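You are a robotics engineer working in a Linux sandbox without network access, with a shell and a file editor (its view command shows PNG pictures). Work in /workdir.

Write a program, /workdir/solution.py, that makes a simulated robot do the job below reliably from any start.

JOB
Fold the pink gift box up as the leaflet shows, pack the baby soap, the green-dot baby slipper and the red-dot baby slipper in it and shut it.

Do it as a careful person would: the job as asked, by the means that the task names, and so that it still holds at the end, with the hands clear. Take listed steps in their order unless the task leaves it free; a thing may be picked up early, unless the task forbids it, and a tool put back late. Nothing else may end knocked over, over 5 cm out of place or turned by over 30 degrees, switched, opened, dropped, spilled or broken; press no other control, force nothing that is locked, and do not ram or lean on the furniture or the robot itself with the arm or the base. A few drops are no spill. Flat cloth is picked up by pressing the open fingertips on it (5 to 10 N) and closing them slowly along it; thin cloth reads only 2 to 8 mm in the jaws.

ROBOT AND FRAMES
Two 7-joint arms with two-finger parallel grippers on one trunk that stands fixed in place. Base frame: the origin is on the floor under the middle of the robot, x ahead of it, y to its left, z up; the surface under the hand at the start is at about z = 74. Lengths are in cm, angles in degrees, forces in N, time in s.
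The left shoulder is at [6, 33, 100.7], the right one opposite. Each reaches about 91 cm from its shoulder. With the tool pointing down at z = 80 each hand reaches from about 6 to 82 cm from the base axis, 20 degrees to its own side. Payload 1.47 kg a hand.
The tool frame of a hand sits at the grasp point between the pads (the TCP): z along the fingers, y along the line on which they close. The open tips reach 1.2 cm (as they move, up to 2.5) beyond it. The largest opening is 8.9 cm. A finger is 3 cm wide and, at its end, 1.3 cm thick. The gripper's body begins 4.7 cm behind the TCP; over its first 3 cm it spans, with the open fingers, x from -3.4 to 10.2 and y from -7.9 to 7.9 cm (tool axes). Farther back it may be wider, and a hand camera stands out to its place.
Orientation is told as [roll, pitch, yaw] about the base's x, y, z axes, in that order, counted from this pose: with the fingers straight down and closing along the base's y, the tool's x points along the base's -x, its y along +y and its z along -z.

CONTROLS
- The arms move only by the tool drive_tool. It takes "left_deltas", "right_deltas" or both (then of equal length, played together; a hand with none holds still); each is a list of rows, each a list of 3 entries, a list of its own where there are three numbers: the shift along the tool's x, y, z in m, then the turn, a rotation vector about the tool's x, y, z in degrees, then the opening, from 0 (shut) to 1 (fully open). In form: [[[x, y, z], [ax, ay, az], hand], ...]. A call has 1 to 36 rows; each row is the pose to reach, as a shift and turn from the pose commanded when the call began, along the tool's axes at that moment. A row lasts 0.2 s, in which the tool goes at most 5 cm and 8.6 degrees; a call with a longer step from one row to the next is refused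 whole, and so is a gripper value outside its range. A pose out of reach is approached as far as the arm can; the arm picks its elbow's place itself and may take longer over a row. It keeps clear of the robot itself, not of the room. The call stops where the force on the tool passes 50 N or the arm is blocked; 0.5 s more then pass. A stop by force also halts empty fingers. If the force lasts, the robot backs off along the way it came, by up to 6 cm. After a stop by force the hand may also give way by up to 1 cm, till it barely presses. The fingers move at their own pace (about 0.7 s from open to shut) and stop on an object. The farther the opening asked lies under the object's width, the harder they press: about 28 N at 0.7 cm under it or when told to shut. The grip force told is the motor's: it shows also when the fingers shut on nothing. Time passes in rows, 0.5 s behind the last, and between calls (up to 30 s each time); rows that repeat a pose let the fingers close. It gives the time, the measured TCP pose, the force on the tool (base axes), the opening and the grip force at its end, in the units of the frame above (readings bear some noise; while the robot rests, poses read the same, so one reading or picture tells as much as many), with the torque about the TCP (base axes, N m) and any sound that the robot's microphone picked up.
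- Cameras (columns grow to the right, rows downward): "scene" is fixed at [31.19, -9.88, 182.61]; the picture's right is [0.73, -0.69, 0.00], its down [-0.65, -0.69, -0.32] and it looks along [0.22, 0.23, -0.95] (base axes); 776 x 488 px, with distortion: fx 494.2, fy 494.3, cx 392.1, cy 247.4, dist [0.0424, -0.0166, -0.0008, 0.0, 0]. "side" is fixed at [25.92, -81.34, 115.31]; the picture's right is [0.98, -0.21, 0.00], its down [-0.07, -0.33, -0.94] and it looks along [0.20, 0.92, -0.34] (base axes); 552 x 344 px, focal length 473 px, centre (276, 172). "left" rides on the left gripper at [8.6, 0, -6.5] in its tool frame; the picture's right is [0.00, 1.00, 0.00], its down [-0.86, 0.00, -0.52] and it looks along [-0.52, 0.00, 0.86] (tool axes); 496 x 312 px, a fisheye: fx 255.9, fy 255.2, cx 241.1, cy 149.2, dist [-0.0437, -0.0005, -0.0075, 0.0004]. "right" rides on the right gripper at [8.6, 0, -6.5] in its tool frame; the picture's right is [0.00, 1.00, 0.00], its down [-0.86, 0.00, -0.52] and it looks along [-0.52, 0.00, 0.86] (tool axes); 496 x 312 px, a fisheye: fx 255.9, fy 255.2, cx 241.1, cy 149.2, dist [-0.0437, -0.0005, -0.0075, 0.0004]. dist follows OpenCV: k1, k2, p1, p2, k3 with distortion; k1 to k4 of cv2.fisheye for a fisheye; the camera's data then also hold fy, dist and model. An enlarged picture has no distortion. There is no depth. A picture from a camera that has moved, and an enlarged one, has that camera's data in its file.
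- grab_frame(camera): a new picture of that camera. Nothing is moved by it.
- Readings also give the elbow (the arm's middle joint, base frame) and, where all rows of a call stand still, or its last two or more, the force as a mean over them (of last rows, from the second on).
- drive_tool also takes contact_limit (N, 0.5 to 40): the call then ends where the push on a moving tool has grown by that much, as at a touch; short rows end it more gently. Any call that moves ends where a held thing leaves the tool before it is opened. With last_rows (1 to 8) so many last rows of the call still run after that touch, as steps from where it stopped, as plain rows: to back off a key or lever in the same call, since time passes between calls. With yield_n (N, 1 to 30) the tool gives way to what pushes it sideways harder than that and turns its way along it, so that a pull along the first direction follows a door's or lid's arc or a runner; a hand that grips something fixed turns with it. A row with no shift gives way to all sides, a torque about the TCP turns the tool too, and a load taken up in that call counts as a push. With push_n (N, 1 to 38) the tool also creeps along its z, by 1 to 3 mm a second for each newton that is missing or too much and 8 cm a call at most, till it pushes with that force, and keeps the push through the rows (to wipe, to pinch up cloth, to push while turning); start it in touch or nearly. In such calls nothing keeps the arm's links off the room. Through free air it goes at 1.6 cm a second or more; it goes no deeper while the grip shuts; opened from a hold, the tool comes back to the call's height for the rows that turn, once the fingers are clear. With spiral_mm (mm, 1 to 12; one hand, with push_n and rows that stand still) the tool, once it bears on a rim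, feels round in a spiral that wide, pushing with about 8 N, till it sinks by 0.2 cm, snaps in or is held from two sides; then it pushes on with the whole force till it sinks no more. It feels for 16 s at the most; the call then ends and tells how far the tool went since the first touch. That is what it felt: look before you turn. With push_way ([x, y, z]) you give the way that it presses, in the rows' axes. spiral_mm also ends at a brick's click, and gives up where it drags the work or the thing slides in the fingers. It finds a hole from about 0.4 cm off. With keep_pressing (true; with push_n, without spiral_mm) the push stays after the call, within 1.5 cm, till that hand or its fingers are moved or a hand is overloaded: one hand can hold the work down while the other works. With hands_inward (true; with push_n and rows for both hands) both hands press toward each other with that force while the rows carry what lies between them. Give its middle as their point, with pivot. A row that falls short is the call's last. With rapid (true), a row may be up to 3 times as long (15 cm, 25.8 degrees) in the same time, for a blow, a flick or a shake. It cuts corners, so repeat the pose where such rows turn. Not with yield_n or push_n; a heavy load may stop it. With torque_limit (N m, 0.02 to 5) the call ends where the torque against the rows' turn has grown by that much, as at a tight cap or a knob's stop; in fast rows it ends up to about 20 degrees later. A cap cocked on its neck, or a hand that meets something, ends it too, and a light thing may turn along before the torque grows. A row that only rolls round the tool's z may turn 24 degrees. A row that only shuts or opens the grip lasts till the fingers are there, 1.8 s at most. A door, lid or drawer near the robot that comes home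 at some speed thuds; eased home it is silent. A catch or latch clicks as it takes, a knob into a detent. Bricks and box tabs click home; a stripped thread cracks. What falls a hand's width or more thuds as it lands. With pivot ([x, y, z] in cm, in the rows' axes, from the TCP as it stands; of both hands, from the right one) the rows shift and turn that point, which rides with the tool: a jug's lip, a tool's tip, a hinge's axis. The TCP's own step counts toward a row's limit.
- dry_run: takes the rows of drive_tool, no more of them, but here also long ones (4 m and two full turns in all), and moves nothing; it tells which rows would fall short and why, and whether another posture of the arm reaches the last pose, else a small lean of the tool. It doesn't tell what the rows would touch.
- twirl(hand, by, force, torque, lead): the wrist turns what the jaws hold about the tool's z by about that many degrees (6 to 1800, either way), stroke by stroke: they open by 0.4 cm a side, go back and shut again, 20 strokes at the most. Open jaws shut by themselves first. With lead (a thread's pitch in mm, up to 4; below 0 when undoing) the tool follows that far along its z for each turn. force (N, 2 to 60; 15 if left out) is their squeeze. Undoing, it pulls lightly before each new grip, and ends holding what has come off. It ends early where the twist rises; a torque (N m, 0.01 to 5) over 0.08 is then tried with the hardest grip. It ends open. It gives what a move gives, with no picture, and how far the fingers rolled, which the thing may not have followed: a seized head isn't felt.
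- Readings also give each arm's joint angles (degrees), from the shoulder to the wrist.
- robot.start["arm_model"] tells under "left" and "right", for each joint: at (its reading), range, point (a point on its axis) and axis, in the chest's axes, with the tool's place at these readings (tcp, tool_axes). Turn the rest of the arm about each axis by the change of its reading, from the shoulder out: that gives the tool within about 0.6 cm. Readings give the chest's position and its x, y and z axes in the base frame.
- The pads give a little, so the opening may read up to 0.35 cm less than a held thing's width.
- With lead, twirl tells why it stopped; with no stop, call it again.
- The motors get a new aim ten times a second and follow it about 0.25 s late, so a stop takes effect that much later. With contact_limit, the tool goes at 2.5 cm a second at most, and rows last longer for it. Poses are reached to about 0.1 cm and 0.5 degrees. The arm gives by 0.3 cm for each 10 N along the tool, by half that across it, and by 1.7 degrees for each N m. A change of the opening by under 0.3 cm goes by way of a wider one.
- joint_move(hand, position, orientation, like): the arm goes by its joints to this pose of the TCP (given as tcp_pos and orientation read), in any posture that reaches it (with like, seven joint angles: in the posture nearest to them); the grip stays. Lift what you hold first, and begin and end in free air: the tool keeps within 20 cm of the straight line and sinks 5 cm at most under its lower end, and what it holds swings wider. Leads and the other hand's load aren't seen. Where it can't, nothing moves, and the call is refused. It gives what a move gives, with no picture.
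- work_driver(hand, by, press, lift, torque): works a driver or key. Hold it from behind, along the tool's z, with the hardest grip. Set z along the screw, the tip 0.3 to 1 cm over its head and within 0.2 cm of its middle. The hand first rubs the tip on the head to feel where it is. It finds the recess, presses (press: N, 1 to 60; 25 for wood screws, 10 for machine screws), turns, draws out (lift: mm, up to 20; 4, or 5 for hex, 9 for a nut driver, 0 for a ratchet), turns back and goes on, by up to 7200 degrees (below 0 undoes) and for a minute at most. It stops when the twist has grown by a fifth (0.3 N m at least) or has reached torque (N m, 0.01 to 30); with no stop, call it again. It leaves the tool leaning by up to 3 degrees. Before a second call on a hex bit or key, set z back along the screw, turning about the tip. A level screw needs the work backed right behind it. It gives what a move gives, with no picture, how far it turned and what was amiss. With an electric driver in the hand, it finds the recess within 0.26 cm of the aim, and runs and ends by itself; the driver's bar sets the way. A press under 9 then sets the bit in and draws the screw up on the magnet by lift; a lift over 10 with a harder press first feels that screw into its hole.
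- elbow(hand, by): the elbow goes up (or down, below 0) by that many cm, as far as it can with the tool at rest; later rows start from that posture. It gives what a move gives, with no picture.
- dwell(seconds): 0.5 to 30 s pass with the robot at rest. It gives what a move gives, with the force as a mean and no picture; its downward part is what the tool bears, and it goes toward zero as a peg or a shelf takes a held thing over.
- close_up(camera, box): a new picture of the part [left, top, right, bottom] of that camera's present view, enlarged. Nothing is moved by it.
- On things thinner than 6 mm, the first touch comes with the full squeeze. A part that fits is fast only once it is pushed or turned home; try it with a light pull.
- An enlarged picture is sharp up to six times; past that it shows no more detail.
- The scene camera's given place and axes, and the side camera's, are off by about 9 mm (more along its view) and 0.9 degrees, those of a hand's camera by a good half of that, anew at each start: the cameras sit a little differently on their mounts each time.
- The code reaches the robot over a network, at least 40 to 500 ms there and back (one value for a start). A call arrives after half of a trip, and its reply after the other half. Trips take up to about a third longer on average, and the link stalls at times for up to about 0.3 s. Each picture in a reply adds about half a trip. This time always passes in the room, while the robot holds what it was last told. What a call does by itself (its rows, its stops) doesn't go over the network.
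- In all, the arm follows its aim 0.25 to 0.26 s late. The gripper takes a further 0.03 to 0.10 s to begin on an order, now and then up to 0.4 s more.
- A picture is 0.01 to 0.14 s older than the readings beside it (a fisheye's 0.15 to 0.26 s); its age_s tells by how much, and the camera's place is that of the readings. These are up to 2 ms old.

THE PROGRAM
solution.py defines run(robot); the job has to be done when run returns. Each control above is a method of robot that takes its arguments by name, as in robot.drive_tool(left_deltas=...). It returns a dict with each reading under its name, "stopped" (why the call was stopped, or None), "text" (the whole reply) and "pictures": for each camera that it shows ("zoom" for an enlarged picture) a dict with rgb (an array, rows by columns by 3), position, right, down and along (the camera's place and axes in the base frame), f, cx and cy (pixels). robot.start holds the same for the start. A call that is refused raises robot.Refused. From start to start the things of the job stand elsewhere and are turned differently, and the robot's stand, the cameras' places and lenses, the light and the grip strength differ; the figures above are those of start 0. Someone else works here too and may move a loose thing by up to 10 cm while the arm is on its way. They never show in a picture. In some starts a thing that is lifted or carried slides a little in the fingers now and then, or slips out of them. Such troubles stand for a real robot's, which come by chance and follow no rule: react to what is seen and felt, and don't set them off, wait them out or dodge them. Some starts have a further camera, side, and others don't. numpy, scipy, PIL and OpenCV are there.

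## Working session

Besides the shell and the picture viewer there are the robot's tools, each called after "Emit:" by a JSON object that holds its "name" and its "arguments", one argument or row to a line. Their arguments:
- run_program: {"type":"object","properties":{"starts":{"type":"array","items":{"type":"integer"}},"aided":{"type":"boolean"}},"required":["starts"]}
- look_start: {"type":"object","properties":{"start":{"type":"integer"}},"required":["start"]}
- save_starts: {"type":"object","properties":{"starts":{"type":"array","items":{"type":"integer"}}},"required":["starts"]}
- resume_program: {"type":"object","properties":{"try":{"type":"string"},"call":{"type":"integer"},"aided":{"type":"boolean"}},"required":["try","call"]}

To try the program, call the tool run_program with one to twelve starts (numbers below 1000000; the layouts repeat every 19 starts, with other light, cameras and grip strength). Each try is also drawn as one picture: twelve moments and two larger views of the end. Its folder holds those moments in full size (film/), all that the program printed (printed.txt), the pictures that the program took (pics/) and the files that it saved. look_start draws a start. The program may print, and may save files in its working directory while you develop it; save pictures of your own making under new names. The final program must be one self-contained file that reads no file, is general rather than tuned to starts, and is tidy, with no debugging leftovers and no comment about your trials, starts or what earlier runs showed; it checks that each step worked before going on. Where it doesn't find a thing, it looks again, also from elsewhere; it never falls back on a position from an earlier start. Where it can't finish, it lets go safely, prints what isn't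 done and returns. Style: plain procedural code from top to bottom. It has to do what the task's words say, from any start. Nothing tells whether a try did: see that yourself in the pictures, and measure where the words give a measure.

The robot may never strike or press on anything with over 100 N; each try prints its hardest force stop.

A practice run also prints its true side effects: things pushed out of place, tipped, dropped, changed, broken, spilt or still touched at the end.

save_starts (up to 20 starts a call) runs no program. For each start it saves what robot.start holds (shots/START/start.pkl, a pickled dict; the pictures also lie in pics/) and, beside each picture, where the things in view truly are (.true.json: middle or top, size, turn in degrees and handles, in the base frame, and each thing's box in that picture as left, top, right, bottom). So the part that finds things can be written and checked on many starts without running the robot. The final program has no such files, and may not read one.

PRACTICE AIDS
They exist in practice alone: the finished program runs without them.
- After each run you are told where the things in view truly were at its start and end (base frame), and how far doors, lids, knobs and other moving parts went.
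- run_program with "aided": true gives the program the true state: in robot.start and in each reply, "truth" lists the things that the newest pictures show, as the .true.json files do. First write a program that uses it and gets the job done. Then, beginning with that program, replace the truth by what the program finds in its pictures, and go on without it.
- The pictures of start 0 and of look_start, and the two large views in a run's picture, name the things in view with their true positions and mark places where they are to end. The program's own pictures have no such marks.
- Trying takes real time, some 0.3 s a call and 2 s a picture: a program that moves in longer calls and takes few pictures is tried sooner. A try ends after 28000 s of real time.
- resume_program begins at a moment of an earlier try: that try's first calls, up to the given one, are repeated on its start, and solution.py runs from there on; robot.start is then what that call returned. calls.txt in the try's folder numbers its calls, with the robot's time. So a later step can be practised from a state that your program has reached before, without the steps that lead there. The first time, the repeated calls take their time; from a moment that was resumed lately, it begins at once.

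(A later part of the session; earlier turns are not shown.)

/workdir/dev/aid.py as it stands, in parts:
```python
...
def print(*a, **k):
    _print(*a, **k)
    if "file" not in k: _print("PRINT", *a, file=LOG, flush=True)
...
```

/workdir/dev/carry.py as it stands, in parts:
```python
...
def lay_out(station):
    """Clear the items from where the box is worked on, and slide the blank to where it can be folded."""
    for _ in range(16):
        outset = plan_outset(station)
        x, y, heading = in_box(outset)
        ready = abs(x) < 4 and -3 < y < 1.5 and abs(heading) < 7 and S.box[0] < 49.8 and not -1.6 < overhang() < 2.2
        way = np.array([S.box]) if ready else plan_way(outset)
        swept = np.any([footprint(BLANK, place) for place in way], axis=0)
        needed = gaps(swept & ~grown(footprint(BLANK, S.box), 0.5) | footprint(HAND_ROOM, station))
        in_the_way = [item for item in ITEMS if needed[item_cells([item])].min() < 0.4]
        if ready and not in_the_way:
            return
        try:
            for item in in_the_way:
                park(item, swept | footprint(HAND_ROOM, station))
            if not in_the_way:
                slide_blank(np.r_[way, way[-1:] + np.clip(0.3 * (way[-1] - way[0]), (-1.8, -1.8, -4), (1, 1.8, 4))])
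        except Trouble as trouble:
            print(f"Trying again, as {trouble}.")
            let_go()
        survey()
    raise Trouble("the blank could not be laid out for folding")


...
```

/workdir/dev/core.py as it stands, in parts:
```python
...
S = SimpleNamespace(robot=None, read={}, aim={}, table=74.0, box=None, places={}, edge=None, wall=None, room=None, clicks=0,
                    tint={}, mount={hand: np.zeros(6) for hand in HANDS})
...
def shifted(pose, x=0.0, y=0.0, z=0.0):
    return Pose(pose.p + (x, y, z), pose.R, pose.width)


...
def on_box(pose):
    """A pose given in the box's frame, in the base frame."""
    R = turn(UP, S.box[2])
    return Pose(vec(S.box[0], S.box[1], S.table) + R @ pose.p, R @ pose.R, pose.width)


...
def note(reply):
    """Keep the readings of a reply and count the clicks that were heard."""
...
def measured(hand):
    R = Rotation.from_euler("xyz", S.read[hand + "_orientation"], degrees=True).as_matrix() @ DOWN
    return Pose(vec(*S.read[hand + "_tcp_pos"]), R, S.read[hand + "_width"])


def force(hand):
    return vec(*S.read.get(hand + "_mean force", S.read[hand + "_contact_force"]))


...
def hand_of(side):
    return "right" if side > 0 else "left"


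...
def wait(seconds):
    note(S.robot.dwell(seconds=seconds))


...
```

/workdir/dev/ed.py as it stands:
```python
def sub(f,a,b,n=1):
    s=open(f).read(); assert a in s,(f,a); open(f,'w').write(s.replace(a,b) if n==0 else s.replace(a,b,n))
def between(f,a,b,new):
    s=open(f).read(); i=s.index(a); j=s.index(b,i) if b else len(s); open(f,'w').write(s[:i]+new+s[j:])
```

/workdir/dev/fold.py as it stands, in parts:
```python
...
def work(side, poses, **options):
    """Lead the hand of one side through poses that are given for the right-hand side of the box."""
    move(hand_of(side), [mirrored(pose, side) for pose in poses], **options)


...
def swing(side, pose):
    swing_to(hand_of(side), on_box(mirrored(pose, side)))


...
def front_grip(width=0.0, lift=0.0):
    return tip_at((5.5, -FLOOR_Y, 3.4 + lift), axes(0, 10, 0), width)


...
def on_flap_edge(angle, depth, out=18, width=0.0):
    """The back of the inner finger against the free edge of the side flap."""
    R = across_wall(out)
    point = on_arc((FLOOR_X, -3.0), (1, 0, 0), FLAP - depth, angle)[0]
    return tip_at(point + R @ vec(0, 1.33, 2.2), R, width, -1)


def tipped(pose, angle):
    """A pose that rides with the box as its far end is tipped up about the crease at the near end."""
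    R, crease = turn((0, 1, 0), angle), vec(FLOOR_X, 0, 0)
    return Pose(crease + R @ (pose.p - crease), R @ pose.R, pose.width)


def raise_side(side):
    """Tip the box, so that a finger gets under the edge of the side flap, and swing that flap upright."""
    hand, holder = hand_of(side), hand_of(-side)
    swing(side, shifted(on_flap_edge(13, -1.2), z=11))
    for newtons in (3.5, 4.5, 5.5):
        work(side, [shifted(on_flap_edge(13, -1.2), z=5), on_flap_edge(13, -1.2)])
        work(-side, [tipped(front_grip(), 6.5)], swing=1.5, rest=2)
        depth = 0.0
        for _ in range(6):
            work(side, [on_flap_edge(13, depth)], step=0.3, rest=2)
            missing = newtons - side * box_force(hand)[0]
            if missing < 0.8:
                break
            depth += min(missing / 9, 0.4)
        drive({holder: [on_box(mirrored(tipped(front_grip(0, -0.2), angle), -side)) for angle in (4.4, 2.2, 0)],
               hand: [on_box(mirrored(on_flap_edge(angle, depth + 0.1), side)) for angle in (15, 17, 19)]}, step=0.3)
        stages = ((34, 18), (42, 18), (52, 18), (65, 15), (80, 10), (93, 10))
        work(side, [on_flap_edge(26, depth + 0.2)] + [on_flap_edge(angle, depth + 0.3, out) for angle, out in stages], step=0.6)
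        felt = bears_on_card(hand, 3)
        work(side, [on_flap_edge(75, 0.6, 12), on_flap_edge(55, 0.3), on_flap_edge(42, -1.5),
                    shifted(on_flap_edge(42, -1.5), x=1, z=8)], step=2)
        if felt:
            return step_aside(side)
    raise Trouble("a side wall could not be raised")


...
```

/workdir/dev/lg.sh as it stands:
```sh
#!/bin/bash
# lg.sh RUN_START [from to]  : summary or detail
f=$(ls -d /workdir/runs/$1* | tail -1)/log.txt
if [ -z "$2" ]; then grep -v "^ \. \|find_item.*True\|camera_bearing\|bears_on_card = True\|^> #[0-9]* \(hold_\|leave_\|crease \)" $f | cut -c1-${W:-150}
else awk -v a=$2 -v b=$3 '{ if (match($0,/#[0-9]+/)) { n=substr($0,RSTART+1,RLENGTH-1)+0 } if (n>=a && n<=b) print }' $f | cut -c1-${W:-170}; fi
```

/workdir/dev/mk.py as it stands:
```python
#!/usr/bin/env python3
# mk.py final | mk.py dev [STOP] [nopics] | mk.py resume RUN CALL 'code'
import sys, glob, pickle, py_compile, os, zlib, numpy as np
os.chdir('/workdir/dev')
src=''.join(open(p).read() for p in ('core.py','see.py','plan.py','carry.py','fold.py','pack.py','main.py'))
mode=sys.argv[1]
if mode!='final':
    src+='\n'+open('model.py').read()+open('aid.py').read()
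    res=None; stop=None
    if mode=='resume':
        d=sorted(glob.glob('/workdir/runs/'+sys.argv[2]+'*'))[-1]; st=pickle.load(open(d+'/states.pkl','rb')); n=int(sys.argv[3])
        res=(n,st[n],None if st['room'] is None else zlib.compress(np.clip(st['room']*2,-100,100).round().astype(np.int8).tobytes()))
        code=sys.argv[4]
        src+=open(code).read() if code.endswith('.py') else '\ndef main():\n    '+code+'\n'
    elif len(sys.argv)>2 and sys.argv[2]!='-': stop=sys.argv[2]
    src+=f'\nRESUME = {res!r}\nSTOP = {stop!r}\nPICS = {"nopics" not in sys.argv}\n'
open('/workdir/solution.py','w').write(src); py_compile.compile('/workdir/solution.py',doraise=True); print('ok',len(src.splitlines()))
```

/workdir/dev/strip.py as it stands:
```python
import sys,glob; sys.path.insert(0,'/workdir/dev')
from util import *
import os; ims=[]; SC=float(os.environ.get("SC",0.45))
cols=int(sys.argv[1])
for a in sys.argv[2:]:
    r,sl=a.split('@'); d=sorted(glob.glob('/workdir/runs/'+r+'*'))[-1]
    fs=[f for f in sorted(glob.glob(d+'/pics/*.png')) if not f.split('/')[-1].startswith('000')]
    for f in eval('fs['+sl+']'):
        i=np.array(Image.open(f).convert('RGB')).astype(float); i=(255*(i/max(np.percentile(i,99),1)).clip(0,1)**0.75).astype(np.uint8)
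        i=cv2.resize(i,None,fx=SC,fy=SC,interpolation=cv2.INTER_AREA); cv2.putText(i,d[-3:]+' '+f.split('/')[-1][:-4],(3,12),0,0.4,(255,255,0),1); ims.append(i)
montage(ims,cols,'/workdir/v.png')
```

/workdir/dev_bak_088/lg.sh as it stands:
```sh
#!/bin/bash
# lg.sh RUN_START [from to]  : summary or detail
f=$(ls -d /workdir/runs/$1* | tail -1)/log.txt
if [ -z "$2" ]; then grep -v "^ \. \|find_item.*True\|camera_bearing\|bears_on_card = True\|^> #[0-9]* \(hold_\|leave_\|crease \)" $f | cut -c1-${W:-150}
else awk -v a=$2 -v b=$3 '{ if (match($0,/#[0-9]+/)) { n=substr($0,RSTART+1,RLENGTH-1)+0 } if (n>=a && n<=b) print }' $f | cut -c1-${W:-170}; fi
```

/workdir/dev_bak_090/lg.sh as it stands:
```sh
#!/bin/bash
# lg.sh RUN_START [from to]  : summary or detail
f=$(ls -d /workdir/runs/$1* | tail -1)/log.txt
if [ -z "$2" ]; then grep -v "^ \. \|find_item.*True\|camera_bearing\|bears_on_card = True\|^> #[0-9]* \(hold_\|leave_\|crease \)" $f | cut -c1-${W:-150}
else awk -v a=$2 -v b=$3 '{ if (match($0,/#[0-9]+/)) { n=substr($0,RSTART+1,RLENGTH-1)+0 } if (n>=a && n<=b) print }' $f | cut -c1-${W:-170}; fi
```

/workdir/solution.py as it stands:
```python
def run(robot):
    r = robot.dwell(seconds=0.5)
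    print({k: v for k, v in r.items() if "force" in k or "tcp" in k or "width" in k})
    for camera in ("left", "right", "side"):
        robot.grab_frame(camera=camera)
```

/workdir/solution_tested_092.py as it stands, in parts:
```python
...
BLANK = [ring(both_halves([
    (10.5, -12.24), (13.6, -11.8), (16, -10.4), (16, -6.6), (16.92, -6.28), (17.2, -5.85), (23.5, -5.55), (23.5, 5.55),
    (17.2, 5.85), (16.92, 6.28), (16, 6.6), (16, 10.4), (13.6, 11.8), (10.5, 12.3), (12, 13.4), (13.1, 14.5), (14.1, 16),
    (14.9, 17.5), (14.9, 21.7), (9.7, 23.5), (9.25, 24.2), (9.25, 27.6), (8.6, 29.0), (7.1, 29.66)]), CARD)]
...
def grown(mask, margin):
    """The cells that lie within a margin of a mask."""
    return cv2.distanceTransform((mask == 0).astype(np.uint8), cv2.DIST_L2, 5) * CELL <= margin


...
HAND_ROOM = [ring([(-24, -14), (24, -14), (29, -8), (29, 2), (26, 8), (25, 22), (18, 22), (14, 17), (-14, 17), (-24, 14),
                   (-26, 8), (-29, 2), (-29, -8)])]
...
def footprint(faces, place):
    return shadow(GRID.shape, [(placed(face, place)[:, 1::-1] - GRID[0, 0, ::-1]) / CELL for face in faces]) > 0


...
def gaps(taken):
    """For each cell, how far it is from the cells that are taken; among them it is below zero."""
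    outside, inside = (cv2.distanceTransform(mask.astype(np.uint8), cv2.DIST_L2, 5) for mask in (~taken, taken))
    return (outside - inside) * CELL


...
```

Emit:
{"name": "resume_program", "arguments": {
  "try": "092_start214",
  "call": 197
}}

```text
start 214: the program ran to its end; ended at 494 s after 4 calls; force stops 0; side effects: gift front is still touched; gift left inner is still touched; picture: runs/093_start214/film.png
truly, at the start (base frame, cm): pink gift box middle [49.3, 4.4, 74.1], turned -98.0 degrees; baby soap middle [59.6, 35.3, 75.2], turned -116.0 degrees; pink gift box inside top [49.7, 4.4, 74.3], turned -98.0 degrees; green-dot baby slipper middle [40.1, 33.1, 75.6], turned -158.0 degrees; red-dot baby slipper middle [38.0, -26.4, 75.6], turned 93.0 degrees; pink gift box left inner wall middle [52.3, 24.8, 74.1], turned to 0.0 degrees (shut 90.0, open 0.0); pink gift box right front ear middle [38.5, -7.4, 74.1], turned to -0.0 degrees (shut 90.0, open 0.0); pink gift box right outer wall middle [47.3, -9.3, 74.1], turned to 0.0 degrees (shut 90.0, open 0.0); pink gift box left wall top middle [51.8, 21.5, 74.1], turned to 0.0 degrees (shut 90.0, open 0.0); pink gift box right wall top middle [46.8, -12.7, 74.1], turned to 0.0 degrees (shut 90.0, open 0.0); pink gift box front wall middle [40.3, 5.8, 74.1], turned to 0.0 degrees (shut 90.0, open 0.0); pink gift box right inner wall middle [46.4, -16.0, 74.1], turned to 0.0 degrees (shut 90.0, open 0.0); pink gift box left outer wall middle [51.4, 18.2, 74.1], turned to 0.0 degrees (shut 90.0, open 0.0); pink gift box left front ear middle [42.3, 18.8, 74.1], turned to -0.0 degrees (shut 90.0, open 0.0); pink gift box right back ear middle [56.4, -10.0, 74.1], turned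 to 0.0 degrees (shut 90.0, open 0.0); pink gift box left back ear middle [60.2, 16.2, 74.1], turned to 0.0 degrees (shut 90.0, open 0.0)
truly, at the end (base frame, cm): pink gift box middle [47.2, 4.3, 75.3], turned -90.0 degrees; baby soap middle [59.6, 35.3, 75.2], turned -116.0 degrees; pink gift box inside top [47.6, 4.2, 75.5], turned -90.0 degrees; green-dot baby slipper middle [40.1, 38.3, 75.6], turned 89.0 degrees; red-dot baby slipper middle [60.0, -25.9, 75.6], turned 92.0 degrees; pink gift box left inner wall middle [47.2, 24.6, 75.8], turned to -11.9 degrees (shut 90.0, open 0.0); pink gift box right front ear middle [43.8, -6.6, 77.1], turned to 86.6 degrees (shut 90.0, open 0.0); pink gift box front wall middle [41.0, 3.9, 78.3], turned to 90.0 degrees (shut 90.0, open 0.0); pink gift box left wall top middle [47.2, 21.5, 76.9], turned to -12.0 degrees (shut 90.0, open 0.0); pink gift box right outer wall middle [47.2, -8.8, 76.1], turned to 46.7 degrees (shut 90.0, open 0.0); pink gift box right wall top middle [47.2, -11.4, 78.3], turned to 1.3 degrees (shut 90.0, open 0.0); pink gift box right back ear middle [51.4, -7.0, 77.6], turned to 81.5 degrees (shut 90.0, open 0.0); pink gift box left outer wall middle [47.2, 18.1, 76.7], turned to -1.9 degrees (shut 90.0, open 0.0); pink gift box right inner wall middle [47.2, -13.8, 80.6], turned to 1.3 degrees (shut 90.0, open 0.0); pink gift box back wall middle [54.0, 3.9, 78.3], turned to 76.5 degrees (shut 90.0, open 0.0); pink gift box left front ear middle [43.8, 14.7, 79.4], turned to 83.4 degrees (shut 90.0, open 0.0)
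truly, parts that move: pink gift box left inner wall turns from 90 (shut) to 0 (open) degrees: 0 at the start, -11.9 to 0.4 on the way, -11.9 at the end; pink gift box right front ear turns from 90 (shut) to 0 (open) degrees: -0 at the start, -18 to 139.5 on the way, 86.6 at the end; pink gift box right outer wall turns from 90 (shut) to 0 (open) degrees: 0 at the start, -2 to 89.9 on the way, 46.7 at the end; pink gift box left wall top turns from 90 (shut) to 0 (open) degrees: 0 at the start, -12 to 0.1 on the way, -12 at the end; pink gift box right wall top turns from 90 (shut) to 0 (open) degrees: 0 at the start, -0.3 to 8.4 on the way, 1.3 at the end; pink gift box front wall turns from 90 (shut) to 0 (open) degrees: 0 at the start, -3.8 to 144.3 on the way, 90 at the end; pink gift box right inner wall turns from 90 (shut) to 0 (open) degrees: 0 at the start, -0.2 to 7.6 on the way, 1.3 at the end; pink gift box left outer wall turns from 90 (shut) to 0 (open) degrees: 0 at the start, -8.1 to 6.6 on the way, -1.9 at the end
{'left_tcp_pos': [43.91, 29.44, 76.89], 'left_contact_force': [0.4, 7.4, -1.1], 'left_mean force': [0.24, 8.26, 0.15], 'left_width': 0.0, 'left_gripper_force': 17.9, 'right_tcp_pos': [41.03, -2.49, 80.39], 'right_contact_force': [-1.6, -7.2, 0.8], 'right_mean force': [-0.64, -7.11, 2.42], 'right_width': 0.3, 'right_gripper_force': 21.1}
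```

```bash
cd /workdir; cp solution_tested_092.py solution.py; ls runs/093_start214/pics | tr '\n' ' '; SC=0.85 python3 dev/strip.py 3 093_start214@0:3; cd dev; ./lg.sh 088_start189 2>/dev/null | grep -n "raise_side" | cut -c1-220 | head -24
```

```text
241_left.json 241_left.png 242_right.json 242_right.png 243_side.json 243_side.png 62:> #180 raise_side 1
64:#192 raise_side t=513 box[-0.1 0. 0.2] 0/0 back=77 front=90 Lbear=81 Lfear=83 Rbear=90 Rfear=86 Router=90
65:> #199 raise_side -1
67:#211 raise_side t=562 box[-0.3 0.1 0.2] 0/0 back=77 front=90 Lbear=91 Lfear=86 Louter=90 Rbear=81 Rfear=86 Router=47
```

View /workdir/v.png

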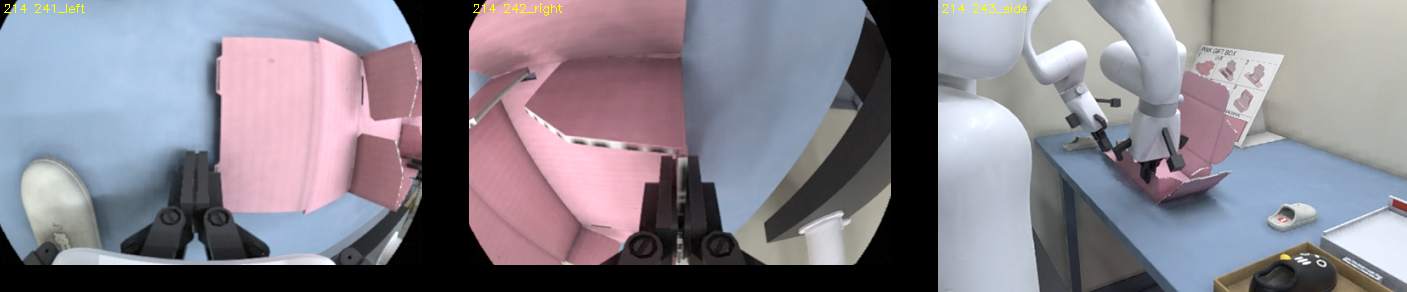

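```bash
cd /workdir/dev; cut -c1-150 model.py | head -3; grep -n "MODEL\|arm_model" aid.py | cut -c1-200; sed -n 1,30p t15.py | cut -c1-200
```

```text
S.model = {'left': {'at': [-57.13, -35.78, 44.88, 130.68, 25.1, 77.57, 156.06], 'range': [[-175.0, 175.0], [-116.0, 118.0], [-175.0, 175.0], [-3.0, 18
83:        self.start.setdefault("arm_model", S.model)
from sim import *
S.robot=SimpleNamespace(start={'arm_model':S.model}); S.read={'chest position':[0,0,100.7]}
for j in ([22,-23,-9,151,-14,49,-107],[19.4,-39.3,1.9,160.8,5.8,62.9,31.1],[28,-25,-12,152,-16,55,-72]):
    print(leftmost('left',j), arm_chain('left',j)[3][3])
for d in sorted(glob.glob('/workdir/runs/'+sys.argv[1]+'*')):
    st=pickle.load(open(d+'/states.pkl','rb')); L=open(d+'/log.txt').read().splitlines()
    heads={}
    for l in L:
        m=re.match(r'> #(\d+) (\w+)',l)
        if m: heads[int(m[1])]=m[2]
    out={}
    for n in sorted(k for k in st if k!='room'):
        s=pickle.loads(st[n]); j=s['read']['left_joint angles']; y,nm=leftmost('left',j)
        h=max([k for k in heads if k<n] or [0]); key=(heads.get(h,'start'),nm[:4])
        if n>1: out[key]=max(out.get(key,(0,0)),(y,n))
    w=s['wall'] or 0; print(d[-12:],'wall',w,' '.join(f"{k[0]}/{k[1]}#{v[1]}:{w-v[0]:.1f}" for k,v in sorted(out.items(),key=lambda kv:-kv[1][0])[:6]))
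```

```bash
cd /workdir/dev; python3 t15.py 088_start18 2>&1 | tail -n +4 | cut -c1-210 | head -5; python3 - <<'EOF'
from ed import *
sub('fold.py','''    hand, holder = hand_of(side), hand_of(-side)
    swing(side, shifted(on_flap_edge(13, -1.2), z=11))
    for newtons in (3.5, 4.5, 5.5):
        work(side, [shifted(on_flap_edge(13, -1.2), z=5), on_flap_edge(13, -1.2)])
        work(-side, [tipped(front_grip(), 6.5)], swing=1.5, rest=2)
        depth = 0.0
        for _ in range(6):''','''    hand, holder, beside = hand_of(side), hand_of(-side), on_flap_edge(13, -2.0)
    swing(side, shifted(beside, z=11))
    for newtons in (3.5, 4.5, 5.5):
        work(side, [shifted(beside, z=5), beside])
        work(-side, [tipped(front_grip(), 6.5)], swing=1.5, rest=2)
        depth = -0.4
        for _ in range(7):''')
EOF
cat > mkraw.py <<'EOF'
import sys
src=''.join(open('/workdir/dev/'+p).read() for p in ('core.py','see.py','plan.py','carry.py','fold.py','pack.py'))+open('/workdir/dev/model.py').read()
open('/workdir/solution.py','w').write(src+open(sys.argv[1]).read())
EOF
cat > x3.py <<'EOF'

_drive = drive
def drive(ways, *a, **k):
    r = _drive(ways, *a, **k)
    print({h: (np.round(force(h), 1).tolist(), np.round(measured(h).p, 1).tolist()) for h in ways}, r)
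    return r

def run(robot):
    S.robot = robot
    robot.start.setdefault("arm_model", S.model)
    note(robot.start); wait(0.5)
    S.read.setdefault("chest position", [0, 0, 100.7])
    g = measured("right").p
    S.box = (0, 0, -90); d = g - on_box(front_grip(0, -0.2)).p
    S.box = (round(d[0] * 2) / 2, round(d[1] * 2) / 2, -90); print(d, S.box)
    S.aim = {"right": on_box(front_grip(0, -0.2)), "left": measured("left")._replace(width=5)}
    robot.grab_frame(camera="left")
    raise_side(-1)
    robot.grab_frame(camera="left")
EOF
python3 mkraw.py x3.py; python3 -m py_compile /workdir/solution.py
```

```text
088_start180 wall 54.0 survey/elbo#3:4.8 pick/elbo#249:5.5 pick/neck#274:5.7 crease/w7to#351:6.1 leave_lid/neck#209:6.5 lower_lid/elbo#375:8.0
088_start182 wall 59.0 pick/cam#274:3.2 crease/w7to#355:5.3 leave_lid/neck#213:5.9 pick/neck#34:6.5 survey/neck#38:6.7 survey/elbo#4:6.9
088_start185 wall 49.0 survey/elbo#3:0.8 lower_lid/elbo#378:1.5 pick/neck#276:2.6 leave_lid/elbo#212:3.0 crease/elbo#124:3.1 look_into_box/elbo#291:3.1
088_start186 wall 49.5 survey/elbo#3:1.3 pick/neck#38:3.0 pick/elbo#280:3.1 survey/neck#65:3.1 lower_lid/elbo#407:3.1 leave_lid/elbo#241:3.5
088_start188 wall 59.0 pick/neck#263:2.4 crease/w7to#371:5.0 leave_lid/neck#226:6.0 survey/neck#50:7.0 survey/knuc#3:8.0 crease/neck#136:8.6
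```

Emit:
{"name": "resume_program", "arguments": {
  "try": "092_start214",
  "call": 193
}}

```text
start 214: the program ran to its end; ended at 516 s after 15 calls; force stops 0; side effects: gift front is still touched; picture: runs/094_start214/film.png
truly, at the start (base frame, cm): pink gift box middle [49.3, 4.4, 74.1], turned -98.0 degrees; baby soap middle [59.6, 35.3, 75.2], turned -116.0 degrees; pink gift box inside top [49.7, 4.4, 74.3], turned -98.0 degrees; green-dot baby slipper middle [40.1, 33.1, 75.6], turned -158.0 degrees; red-dot baby slipper middle [38.0, -26.4, 75.6], turned 93.0 degrees; pink gift box left inner wall middle [52.3, 24.8, 74.1], turned to 0.0 degrees (shut 90.0, open 0.0); pink gift box right front ear middle [38.5, -7.4, 74.1], turned to -0.0 degrees (shut 90.0, open 0.0); pink gift box right outer wall middle [47.3, -9.3, 74.1], turned to 0.0 degrees (shut 90.0, open 0.0); pink gift box left wall top middle [51.8, 21.5, 74.1], turned to 0.0 degrees (shut 90.0, open 0.0); pink gift box right wall top middle [46.8, -12.7, 74.1], turned to 0.0 degrees (shut 90.0, open 0.0); pink gift box front wall middle [40.3, 5.8, 74.1], turned to 0.0 degrees (shut 90.0, open 0.0); pink gift box right inner wall middle [46.4, -16.0, 74.1], turned to 0.0 degrees (shut 90.0, open 0.0); pink gift box left outer wall middle [51.4, 18.2, 74.1], turned to 0.0 degrees (shut 90.0, open 0.0); pink gift box left front ear middle [42.3, 18.8, 74.1], turned to -0.0 degrees (shut 90.0, open 0.0); pink gift box right back ear middle [56.4, -10.0, 74.1], turned to 0.0 degrees (shut 90.0, open 0.0); pink gift box left back ear middle [60.2, 16.2, 74.1], turned to 0.0 degrees (shut 90.0, open 0.0)
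truly, at the end (base frame, cm): pink gift box middle [47.1, 4.8, 74.2], turned -90.0 degrees; baby soap middle [59.6, 35.3, 75.2], turned -116.0 degrees; pink gift box inside top [47.5, 4.8, 74.3], turned -90.0 degrees; green-dot baby slipper middle [40.1, 38.3, 75.6], turned 89.0 degrees; red-dot baby slipper middle [60.0, -25.9, 75.6], turned 92.0 degrees; pink gift box right front ear middle [43.7, -5.8, 77.1], turned to 86.2 degrees (shut 90.0, open 0.0); pink gift box front wall middle [40.9, 4.8, 77.2], turned to 89.6 degrees (shut 90.0, open 0.0); pink gift box right outer wall middle [47.1, -8.1, 76.4], turned to 46.7 degrees (shut 90.0, open 0.0); pink gift box right wall top middle [47.1, -10.4, 78.9], turned to 1.3 degrees (shut 90.0, open 0.0); pink gift box right back ear middle [51.3, -6.0, 77.6], turned to 81.5 degrees (shut 90.0, open 0.0); pink gift box right inner wall middle [47.1, -12.6, 81.4], turned to 1.3 degrees (shut 90.0, open 0.0); pink gift box left inner wall middle [47.1, 22.1, 81.5], turned to 1.4 degrees (shut 90.0, open 0.0); pink gift box back wall middle [54.0, 4.9, 77.1], turned to 76.5 degrees (shut 90.0, open 0.0); pink gift box left wall top middle [47.1, 20.0, 78.9], turned to 1.4 degrees (shut 90.0, open 0.0); pink gift box left lid wing middle [56.0, 16.8, 86.0], turned to 0.2 degrees (shut 90.0, open 0.0); pink gift box right lid wing middle [56.0, -7.1, 86.0], turned to 1.2 degrees (shut 90.0, open 0.0)
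truly, parts that move: pink gift box left inner wall turns from 90 (shut) to 0 (open) degrees: 0 at the start, 0 to 7.7 on the way, 1.4 at the end; pink gift box right front ear turns from 90 (shut) to 0 (open) degrees: -0 at the start, -18 to 139.5 on the way, 86.2 at the end; pink gift box right outer wall turns from 90 (shut) to 0 (open) degrees: 0 at the start, -2 to 89.9 on the way, 46.7 at the end; pink gift box left wall top turns from 90 (shut) to 0 (open) degrees: 0 at the start, -0.3 to 9.4 on the way, 1.4 at the end; pink gift box right wall top turns from 90 (shut) to 0 (open) degrees: 0 at the start, -0.3 to 8.4 on the way, 1.3 at the end; pink gift box front wall turns from 90 (shut) to 0 (open) degrees: 0 at the start, -3.8 to 144.3 on the way, 89.6 at the end; pink gift box right inner wall turns from 90 (shut) to 0 (open) degrees: 0 at the start, -0.2 to 7.6 on the way, 1.3 at the end; pink gift box left outer wall turns from 90 (shut) to 0 (open) degrees: 0 at the start, -0.4 to 90.4 on the way, 90.4 at the end
[47.06        4.54145546  0.28309451] (47.0, 4.5, -90)
{'left': ([0.8, -0.4, -0.6], [43.8, 30.8, 77.4])} None
{'right': ([0.0, -0.1, 2.0], [40.9, -2.2, 80.4])} None
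{'left': ([0.0, 2.0, 0.6], [44.0, 29.4, 76.9])} None
{'left': ([0.4, 4.5, 1.9], [44.0, 29.4, 76.9])} None
{'right': ([-0.6, -2.7, 4.0], [40.9, -1.5, 79.9]), 'left': ([0.2, 0.4, -0.2], [43.9, 28.6, 78.1])} None
{'left': ([0.4, 1.3, -0.7], [43.8, 16.0, 86.9])} None
{'left': ([0.9, 0.4, 0.5], [43.9, 28.2, 91.4])} None
{'left': ([0.5, -0.2, -0.3], [47.3, 26.9, 93.8])} None
{'left': ([-0.0, -0.1, -0.0], [45.0, 27.1, 93.4])} None
```

```bash
cd /workdir/dev; python3 - <<'EOF'
from ed import *
sub('carry.py','''        needed = gaps(swept & ~grown(footprint(BLANK, S.box), 0.5) | footprint(HAND_ROOM, station))
''','''        from_card = gaps(footprint(BLANK, S.box))
        needed = gaps(swept & (from_card > 0.5) | (from_card < -1.5) | footprint(HAND_ROOM, station))
''')
sub('carry.py','''"""Clear the items from where the box is worked on, and slide the blank to where it can be folded."""''',
'''"""Clear the items off the blank and from where the box is worked on, and slide the blank to where it can be folded."""''')
EOF
python3 mk.py final; diff /workdir/solution_tested_092.py /workdir/solution.py; awk 'length>132' /workdir/solution.py | wc -l; timeout 550 python3 t17.py 082_start159 088_start185 2>&1 | grep -v "^     " | cut -c1-160 | tail
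```

```text
ok 1412
796c796
<     """Clear the items from where the box is worked on, and slide the blank to where it can be folded."""
---
>     """Clear the items off the blank and from where the box is worked on, and slide the blank to where it can be folded."""
803c803,804
<         needed = gaps(swept & ~grown(footprint(BLANK, S.box), 0.5) | footprint(HAND_ROOM, station))
---
>         from_card = gaps(footprint(BLANK, S.box))
>         needed = gaps(swept & (from_card > 0.5) | (from_card < -1.5) | footprint(HAND_ROOM, station))
1073,1074c1074,1075
<     hand, holder = hand_of(side), hand_of(-side)
<     swing(side, shifted(on_flap_edge(13, -1.2), z=11))
---
>     hand, holder, beside = hand_of(side), hand_of(-side), on_flap_edge(13, -2.0)
>     swing(side, shifted(beside, z=11))
1076c1077
<         work(side, [shifted(on_flap_edge(13, -1.2), z=5), on_flap_edge(13, -1.2)])
---
>         work(side, [shifted(beside, z=5), beside])
1078,1079c1079,1080
<         depth = 0.0
<         for _ in range(6):
---
>         depth = -0.4
>         for _ in range(7):
0
082_start159 wall 54.5 edge 25.0 [ 47.   5. -90.] {'bab': [62, 34, 60], 'gre': [44, 39, 90], 'red': [26, -25, 17]} t 781
088_start185 wall 49.0 edge 25.0 [ 47.   -0.5 -90. ] {'bab': [57, 32, 260], 'gre': [45, 35, 76], 'red': [71, -30, 120]} t 771
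```

Emit:
{"name": "run_program", "arguments": {
  "starts": [224,225,226,227,228,229,230,231,232,233,234,235],
  "aided": false
}}

```text
start 224: the program ran to its end; ended at 886 s after 409 calls; force stops 0; side effects: none; picture: runs/095_start224/film.png
truly, at the start (base frame, cm): pink gift box middle [52.7, -2.0, 74.1], turned -142.0 degrees; baby soap middle [62.8, 23.4, 75.2], turned 124.0 degrees; pink gift box inside top [53.0, -2.3, 74.3], turned -142.0 degrees; green-dot baby slipper middle [46.1, 31.7, 75.6], turned 139.0 degrees; red-dot baby slipper middle [42.0, -31.0, 75.6], turned -82.0 degrees; pink gift box front wall middle [47.1, 5.3, 74.1], turned to 0.0 degrees (shut 90.0, open 0.0); pink gift box right back ear middle [47.8, -17.2, 74.1], turned to 0.0 degrees (shut 90.0, open 0.0); pink gift box right outer wall middle [41.7, -10.5, 74.1], turned to 0.0 degrees (shut 90.0, open 0.0); pink gift box right wall top middle [39.1, -12.5, 74.1], turned to 0.0 degrees (shut 90.0, open 0.0); pink gift box left front ear middle [57.7, 13.3, 74.1], turned to -0.0 degrees (shut 90.0, open 0.0); pink gift box right inner wall middle [36.4, -14.6, 74.1], turned to 0.0 degrees (shut 90.0, open 0.0); pink gift box right lid wing middle [54.5, -23.8, 74.1], turned to 0.0 degrees (shut 90.0, open 0.0); pink gift box right front ear middle [36.7, -2.9, 74.1], turned to -0.0 degrees (shut 90.0, open 0.0); pink gift box back wall middle [58.4, -9.3, 74.1], turned to -0.0 degrees (shut 90.0, open 0.0); pink gift box left outer wall middle [63.7, 6.5, 74.1], turned to 0.0 degrees (shut 90.0, open 0.0); pink gift box lid middle [63.9, -16.4, 74.1], turned to -0.0 degrees (shut 90.0, open 0.0)
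truly, at the end (base frame, cm): pink gift box middle [48.3, 0.8, 74.1], turned -86.0 degrees; baby soap middle [48.5, 0.5, 75.5], turned 4.0 degrees; pink gift box inside top [48.7, 0.8, 74.3], turned -86.0 degrees; green-dot baby slipper middle [48.2, 6.5, 75.9], turned 94.0 degrees; red-dot baby slipper middle [49.1, -4.8, 75.9], turned 93.0 degrees; pink gift box left wall top middle [47.6, 11.3, 80.2], turned to 92.0 degrees (shut 90.0, open 0.0); pink gift box right wall top middle [49.1, -9.7, 80.2], turned to 94.9 degrees (shut 90.0, open 0.0); pink gift box left outer wall middle [47.5, 11.6, 77.2], turned to 89.6 degrees (shut 90.0, open 0.0); pink gift box left front ear middle [44.1, 11.0, 77.1], turned to 89.5 degrees (shut 90.0, open 0.0); pink gift box left lid wing middle [47.6, 10.5, 77.8], turned to 89.0 degrees (shut 90.0, open 0.0); pink gift box left inner wall middle [47.6, 10.9, 77.2], turned to 87.3 degrees (shut 90.0, open 0.0); pink gift box right front ear middle [45.6, -10.0, 77.1], turned to 89.5 degrees (shut 90.0, open 0.0); pink gift box right outer wall middle [49.1, -10.0, 77.2], turned to 89.6 degrees (shut 90.0, open 0.0); pink gift box left back ear middle [50.9, 11.5, 77.0], turned to 89.6 degrees (shut 90.0, open 0.0); pink gift box right lid wing middle [49.0, -9.0, 77.8], turned to 87.9 degrees (shut 90.0, open 0.0); pink gift box right inner wall middle [49.1, -9.4, 77.2], turned to 85.4 degrees (shut 90.0, open 0.0)
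truly, parts that move: pink gift box front wall turns from 90 (shut) to 0 (open) degrees: 0 at the start, -3.4 to 143.6 on the way, 89.1 at the end; pink gift box right back ear turns from 90 (shut) to 0 (open) degrees: 0 at the start, -27 to 142.6 on the way, 89.5 at the end; pink gift box right outer wall turns from 90 (shut) to 0 (open) degrees: 0 at the start, 0 to 90.4 on the way, 89.6 at the end; pink gift box right wall top turns from 90 (shut) to 0 (open) degrees: 0 at the start, 0 to 99.1 on the way, 94.9 at the end; pink gift box left front ear turns from 90 (shut) to 0 (open) degrees: -0 at the start, -16.2 to 143.4 on the way, 89.5 at the end; pink gift box right inner wall turns from 90 (shut) to 0 (open) degrees: 0 at the start, 0 to 108.3 on the way, 85.4 at the end; pink gift box right lid wing turns from 90 (shut) to 0 (open) degrees: 0 at the start, -0.1 to 139.8 on the way, 87.9 at the end; pink gift box right front ear turns from 90 (shut) to 0 (open) degrees: -0 at the start, -16.2 to 145.6 on the way, 89.5 at the end
Trying again, as the green-dot baby slipper is not under the hand.
The box is folded, packed and shut.

start 225: the program ran to its end; ended at 829 s after 387 calls; force stops 0; side effects: none; picture: runs/095_start225/film.png
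truly, at the start (base frame, cm): pink gift box middle [46.3, -2.3, 74.1], turned -111.0 degrees; baby soap middle [49.5, 42.2, 75.2], turned 5.0 degrees; pink gift box inside top [46.7, -2.5, 74.3], turned -111.0 degrees; green-dot baby slipper middle [32.9, 21.3, 75.6], turned -153.0 degrees; red-dot baby slipper middle [47.6, -30.9, 75.6], turned -62.0 degrees; pink gift box left inner wall middle [53.8, 16.8, 74.1], turned to 0.0 degrees (shut 90.0, open 0.0); pink gift box left wall top middle [52.6, 13.7, 74.1], turned to 0.0 degrees (shut 90.0, open 0.0); pink gift box left front ear middle [42.7, 13.3, 74.1], turned to -0.0 degrees (shut 90.0, open 0.0); pink gift box left outer wall middle [51.4, 10.6, 74.1], turned to 0.0 degrees (shut 90.0, open 0.0); pink gift box right outer wall middle [41.2, -15.3, 74.1], turned to 0.0 degrees (shut 90.0, open 0.0); pink gift box right wall top middle [40.0, -18.4, 74.1], turned to 0.0 degrees (shut 90.0, open 0.0); pink gift box right back ear middle [49.9, -18.0, 74.1], turned to 0.0 degrees (shut 90.0, open 0.0); pink gift box right inner wall middle [38.8, -21.5, 74.1], turned to 0.0 degrees (shut 90.0, open 0.0); pink gift box right front ear middle [33.0, -11.3, 74.1], turned to -0.0 degrees (shut 90.0, open 0.0); pink gift box left back ear middle [59.6, 6.7, 74.1], turned to 0.0 degrees (shut 90.0, open 0.0); pink gift box back wall middle [54.9, -5.7, 74.1], turned to -0.0 degrees (shut 90.0, open 0.0)
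truly, at the end (base frame, cm): pink gift box middle [48.0, 0.7, 74.1], turned -87.0 degrees; baby soap middle [48.1, 0.6, 75.5], turned -176.0 degrees; pink gift box inside top [48.4, 0.7, 74.3], turned -87.0 degrees; green-dot baby slipper middle [48.1, 6.4, 75.9], turned 92.0 degrees; red-dot baby slipper middle [48.6, -4.8, 75.9], turned 94.0 degrees; pink gift box left wall top middle [47.5, 11.2, 80.2], turned to 93.1 degrees (shut 90.0, open 0.0); pink gift box right wall top middle [48.5, -9.8, 80.3], turned to 84.7 degrees (shut 90.0, open 0.0); pink gift box left outer wall middle [47.5, 11.6, 77.2], turned to 89.6 degrees (shut 90.0, open 0.0); pink gift box left front ear middle [44.1, 11.1, 77.1], turned to 89.5 degrees (shut 90.0, open 0.0); pink gift box left lid wing middle [47.6, 10.5, 77.8], turned to 89.0 degrees (shut 90.0, open 0.0); pink gift box left inner wall middle [47.5, 10.9, 77.2], turned to 86.2 degrees (shut 90.0, open 0.0); pink gift box right front ear middle [45.0, -9.9, 77.1], turned to 89.5 degrees (shut 90.0, open 0.0); pink gift box right outer wall middle [48.5, -10.1, 77.2], turned to 89.6 degrees (shut 90.0, open 0.0); pink gift box left back ear middle [50.9, 11.4, 77.0], turned to 89.6 degrees (shut 90.0, open 0.0); pink gift box right lid wing middle [48.4, -9.0, 77.8], turned to 89.0 degrees (shut 90.0, open 0.0); pink gift box right inner wall middle [48.5, -9.4, 77.3], turned to 94.6 degrees (shut 90.0, open 0.0)
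truly, parts that move: pink gift box left inner wall turns from 90 (shut) to 0 (open) degrees: 0 at the start, 0 to 108.8 on the way, 86.2 at the end; pink gift box left wall top turns from 90 (shut) to 0 (open) degrees: 0 at the start, -0.2 to 98.7 on the way, 93.1 at the end; pink gift box left front ear turns from 90 (shut) to 0 (open) degrees: -0 at the start, -18.6 to 140.6 on the way, 89.5 at the end; pink gift box left outer wall turns from 90 (shut) to 0 (open) degrees: 0 at the start, -0.3 to 90.4 on the way, 89.6 at the end; pink gift box right outer wall turns from 90 (shut) to 0 (open) degrees: 0 at the start, 0 to 90.4 on the way, 89.6 at the end; pink gift box right wall top turns from 90 (shut) to 0 (open) degrees: 0 at the start, -0.2 to 97.7 on the way, 84.7 at the end; pink gift box right back ear turns from 90 (shut) to 0 (open) degrees: 0 at the start, -26.2 to 143.6 on the way, 89.6 at the end; pink gift box right inner wall turns from 90 (shut) to 0 (open) degrees: 0 at the start, 0 to 107.8 on the way, 94.6 at the end
The box is folded, packed and shut.

start 226: the program ran to its end; ended at 989 s after 388 calls; force stops 0; side effects: none; picture: runs/095_start226/film.png
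truly, at the start (base frame, cm): pink gift box middle [32.0, 5.4, 74.1], turned -106.0 degrees; baby soap middle [46.8, 47.9, 75.2], turned 76.0 degrees; pink gift box inside top [32.3, 5.2, 74.3], turned -106.0 degrees; green-dot baby slipper middle [51.1, 33.3, 75.6], turned -53.0 degrees; red-dot baby slipper middle [40.9, -23.2, 75.6], turned 56.0 degrees; pink gift box lid middle [49.5, 0.4, 74.1], turned to -0.0 degrees (shut 90.0, open 0.0); pink gift box right lid wing middle [46.3, -11.2, 74.1], turned to 0.0 degrees (shut 90.0, open 0.0); pink gift box back wall middle [40.8, 2.8, 74.1], turned to -0.0 degrees (shut 90.0, open 0.0); pink gift box right back ear middle [37.1, -9.9, 74.1], turned to 0.0 degrees (shut 90.0, open 0.0); pink gift box tuck flap middle [57.9, -2.0, 74.1], turned to -0.0 degrees (shut 90.0, open 0.0); pink gift box left lid wing middle [52.9, 11.8, 74.1], turned to 0.0 degrees (shut 90.0, open 0.0); pink gift box right outer wall middle [28.2, -8.0, 74.1], turned to 0.0 degrees (shut 90.0, open 0.0); pink gift box left back ear middle [44.3, 15.6, 74.1], turned to 0.0 degrees (shut 90.0, open 0.0); pink gift box right wall top middle [27.2, -11.3, 74.1], turned to 0.0 degrees (shut 90.0, open 0.0); pink gift box left inner wall middle [37.6, 25.2, 74.1], turned to 0.0 degrees (shut 90.0, open 0.0); pink gift box left wall top middle [36.7, 22.0, 74.1], turned to 0.0 degrees (shut 90.0, open 0.0)
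truly, at the end (base frame, cm): pink gift box middle [48.2, 10.8, 74.1], turned -87.0 degrees; baby soap middle [47.8, 10.5, 75.5], turned 3.0 degrees; pink gift box inside top [48.6, 10.8, 74.3], turned -87.0 degrees; green-dot baby slipper middle [48.1, 16.7, 75.9], turned 93.0 degrees; red-dot baby slipper middle [48.8, 5.4, 75.9], turned 93.0 degrees; pink gift box left wall top middle [47.5, 21.3, 80.3], turned to 88.7 degrees (shut 90.0, open 0.0); pink gift box right wall top middle [48.8, 0.3, 80.3], turned to 88.1 degrees (shut 90.0, open 0.0); pink gift box left outer wall middle [47.5, 21.6, 77.2], turned to 89.5 degrees (shut 90.0, open 0.0); pink gift box left front ear middle [44.1, 21.1, 77.1], turned to 89.5 degrees (shut 90.0, open 0.0); pink gift box left lid wing middle [47.6, 20.5, 77.8], turned to 89.0 degrees (shut 90.0, open 0.0); pink gift box left inner wall middle [47.6, 20.9, 77.3], turned to 90.6 degrees (shut 90.0, open 0.0); pink gift box left back ear middle [50.9, 21.5, 77.0], turned to 89.6 degrees (shut 90.0, open 0.0); pink gift box right front ear middle [45.3, 0.1, 77.1], turned to 89.5 degrees (shut 90.0, open 0.0); pink gift box right outer wall middle [48.8, 0.0, 77.2], turned to 89.5 degrees (shut 90.0, open 0.0); pink gift box right lid wing middle [48.7, 1.1, 77.8], turned to 89.0 degrees (shut 90.0, open 0.0); pink gift box right inner wall middle [48.7, 0.7, 77.3], turned to 91.2 degrees (shut 90.0, open 0.0)
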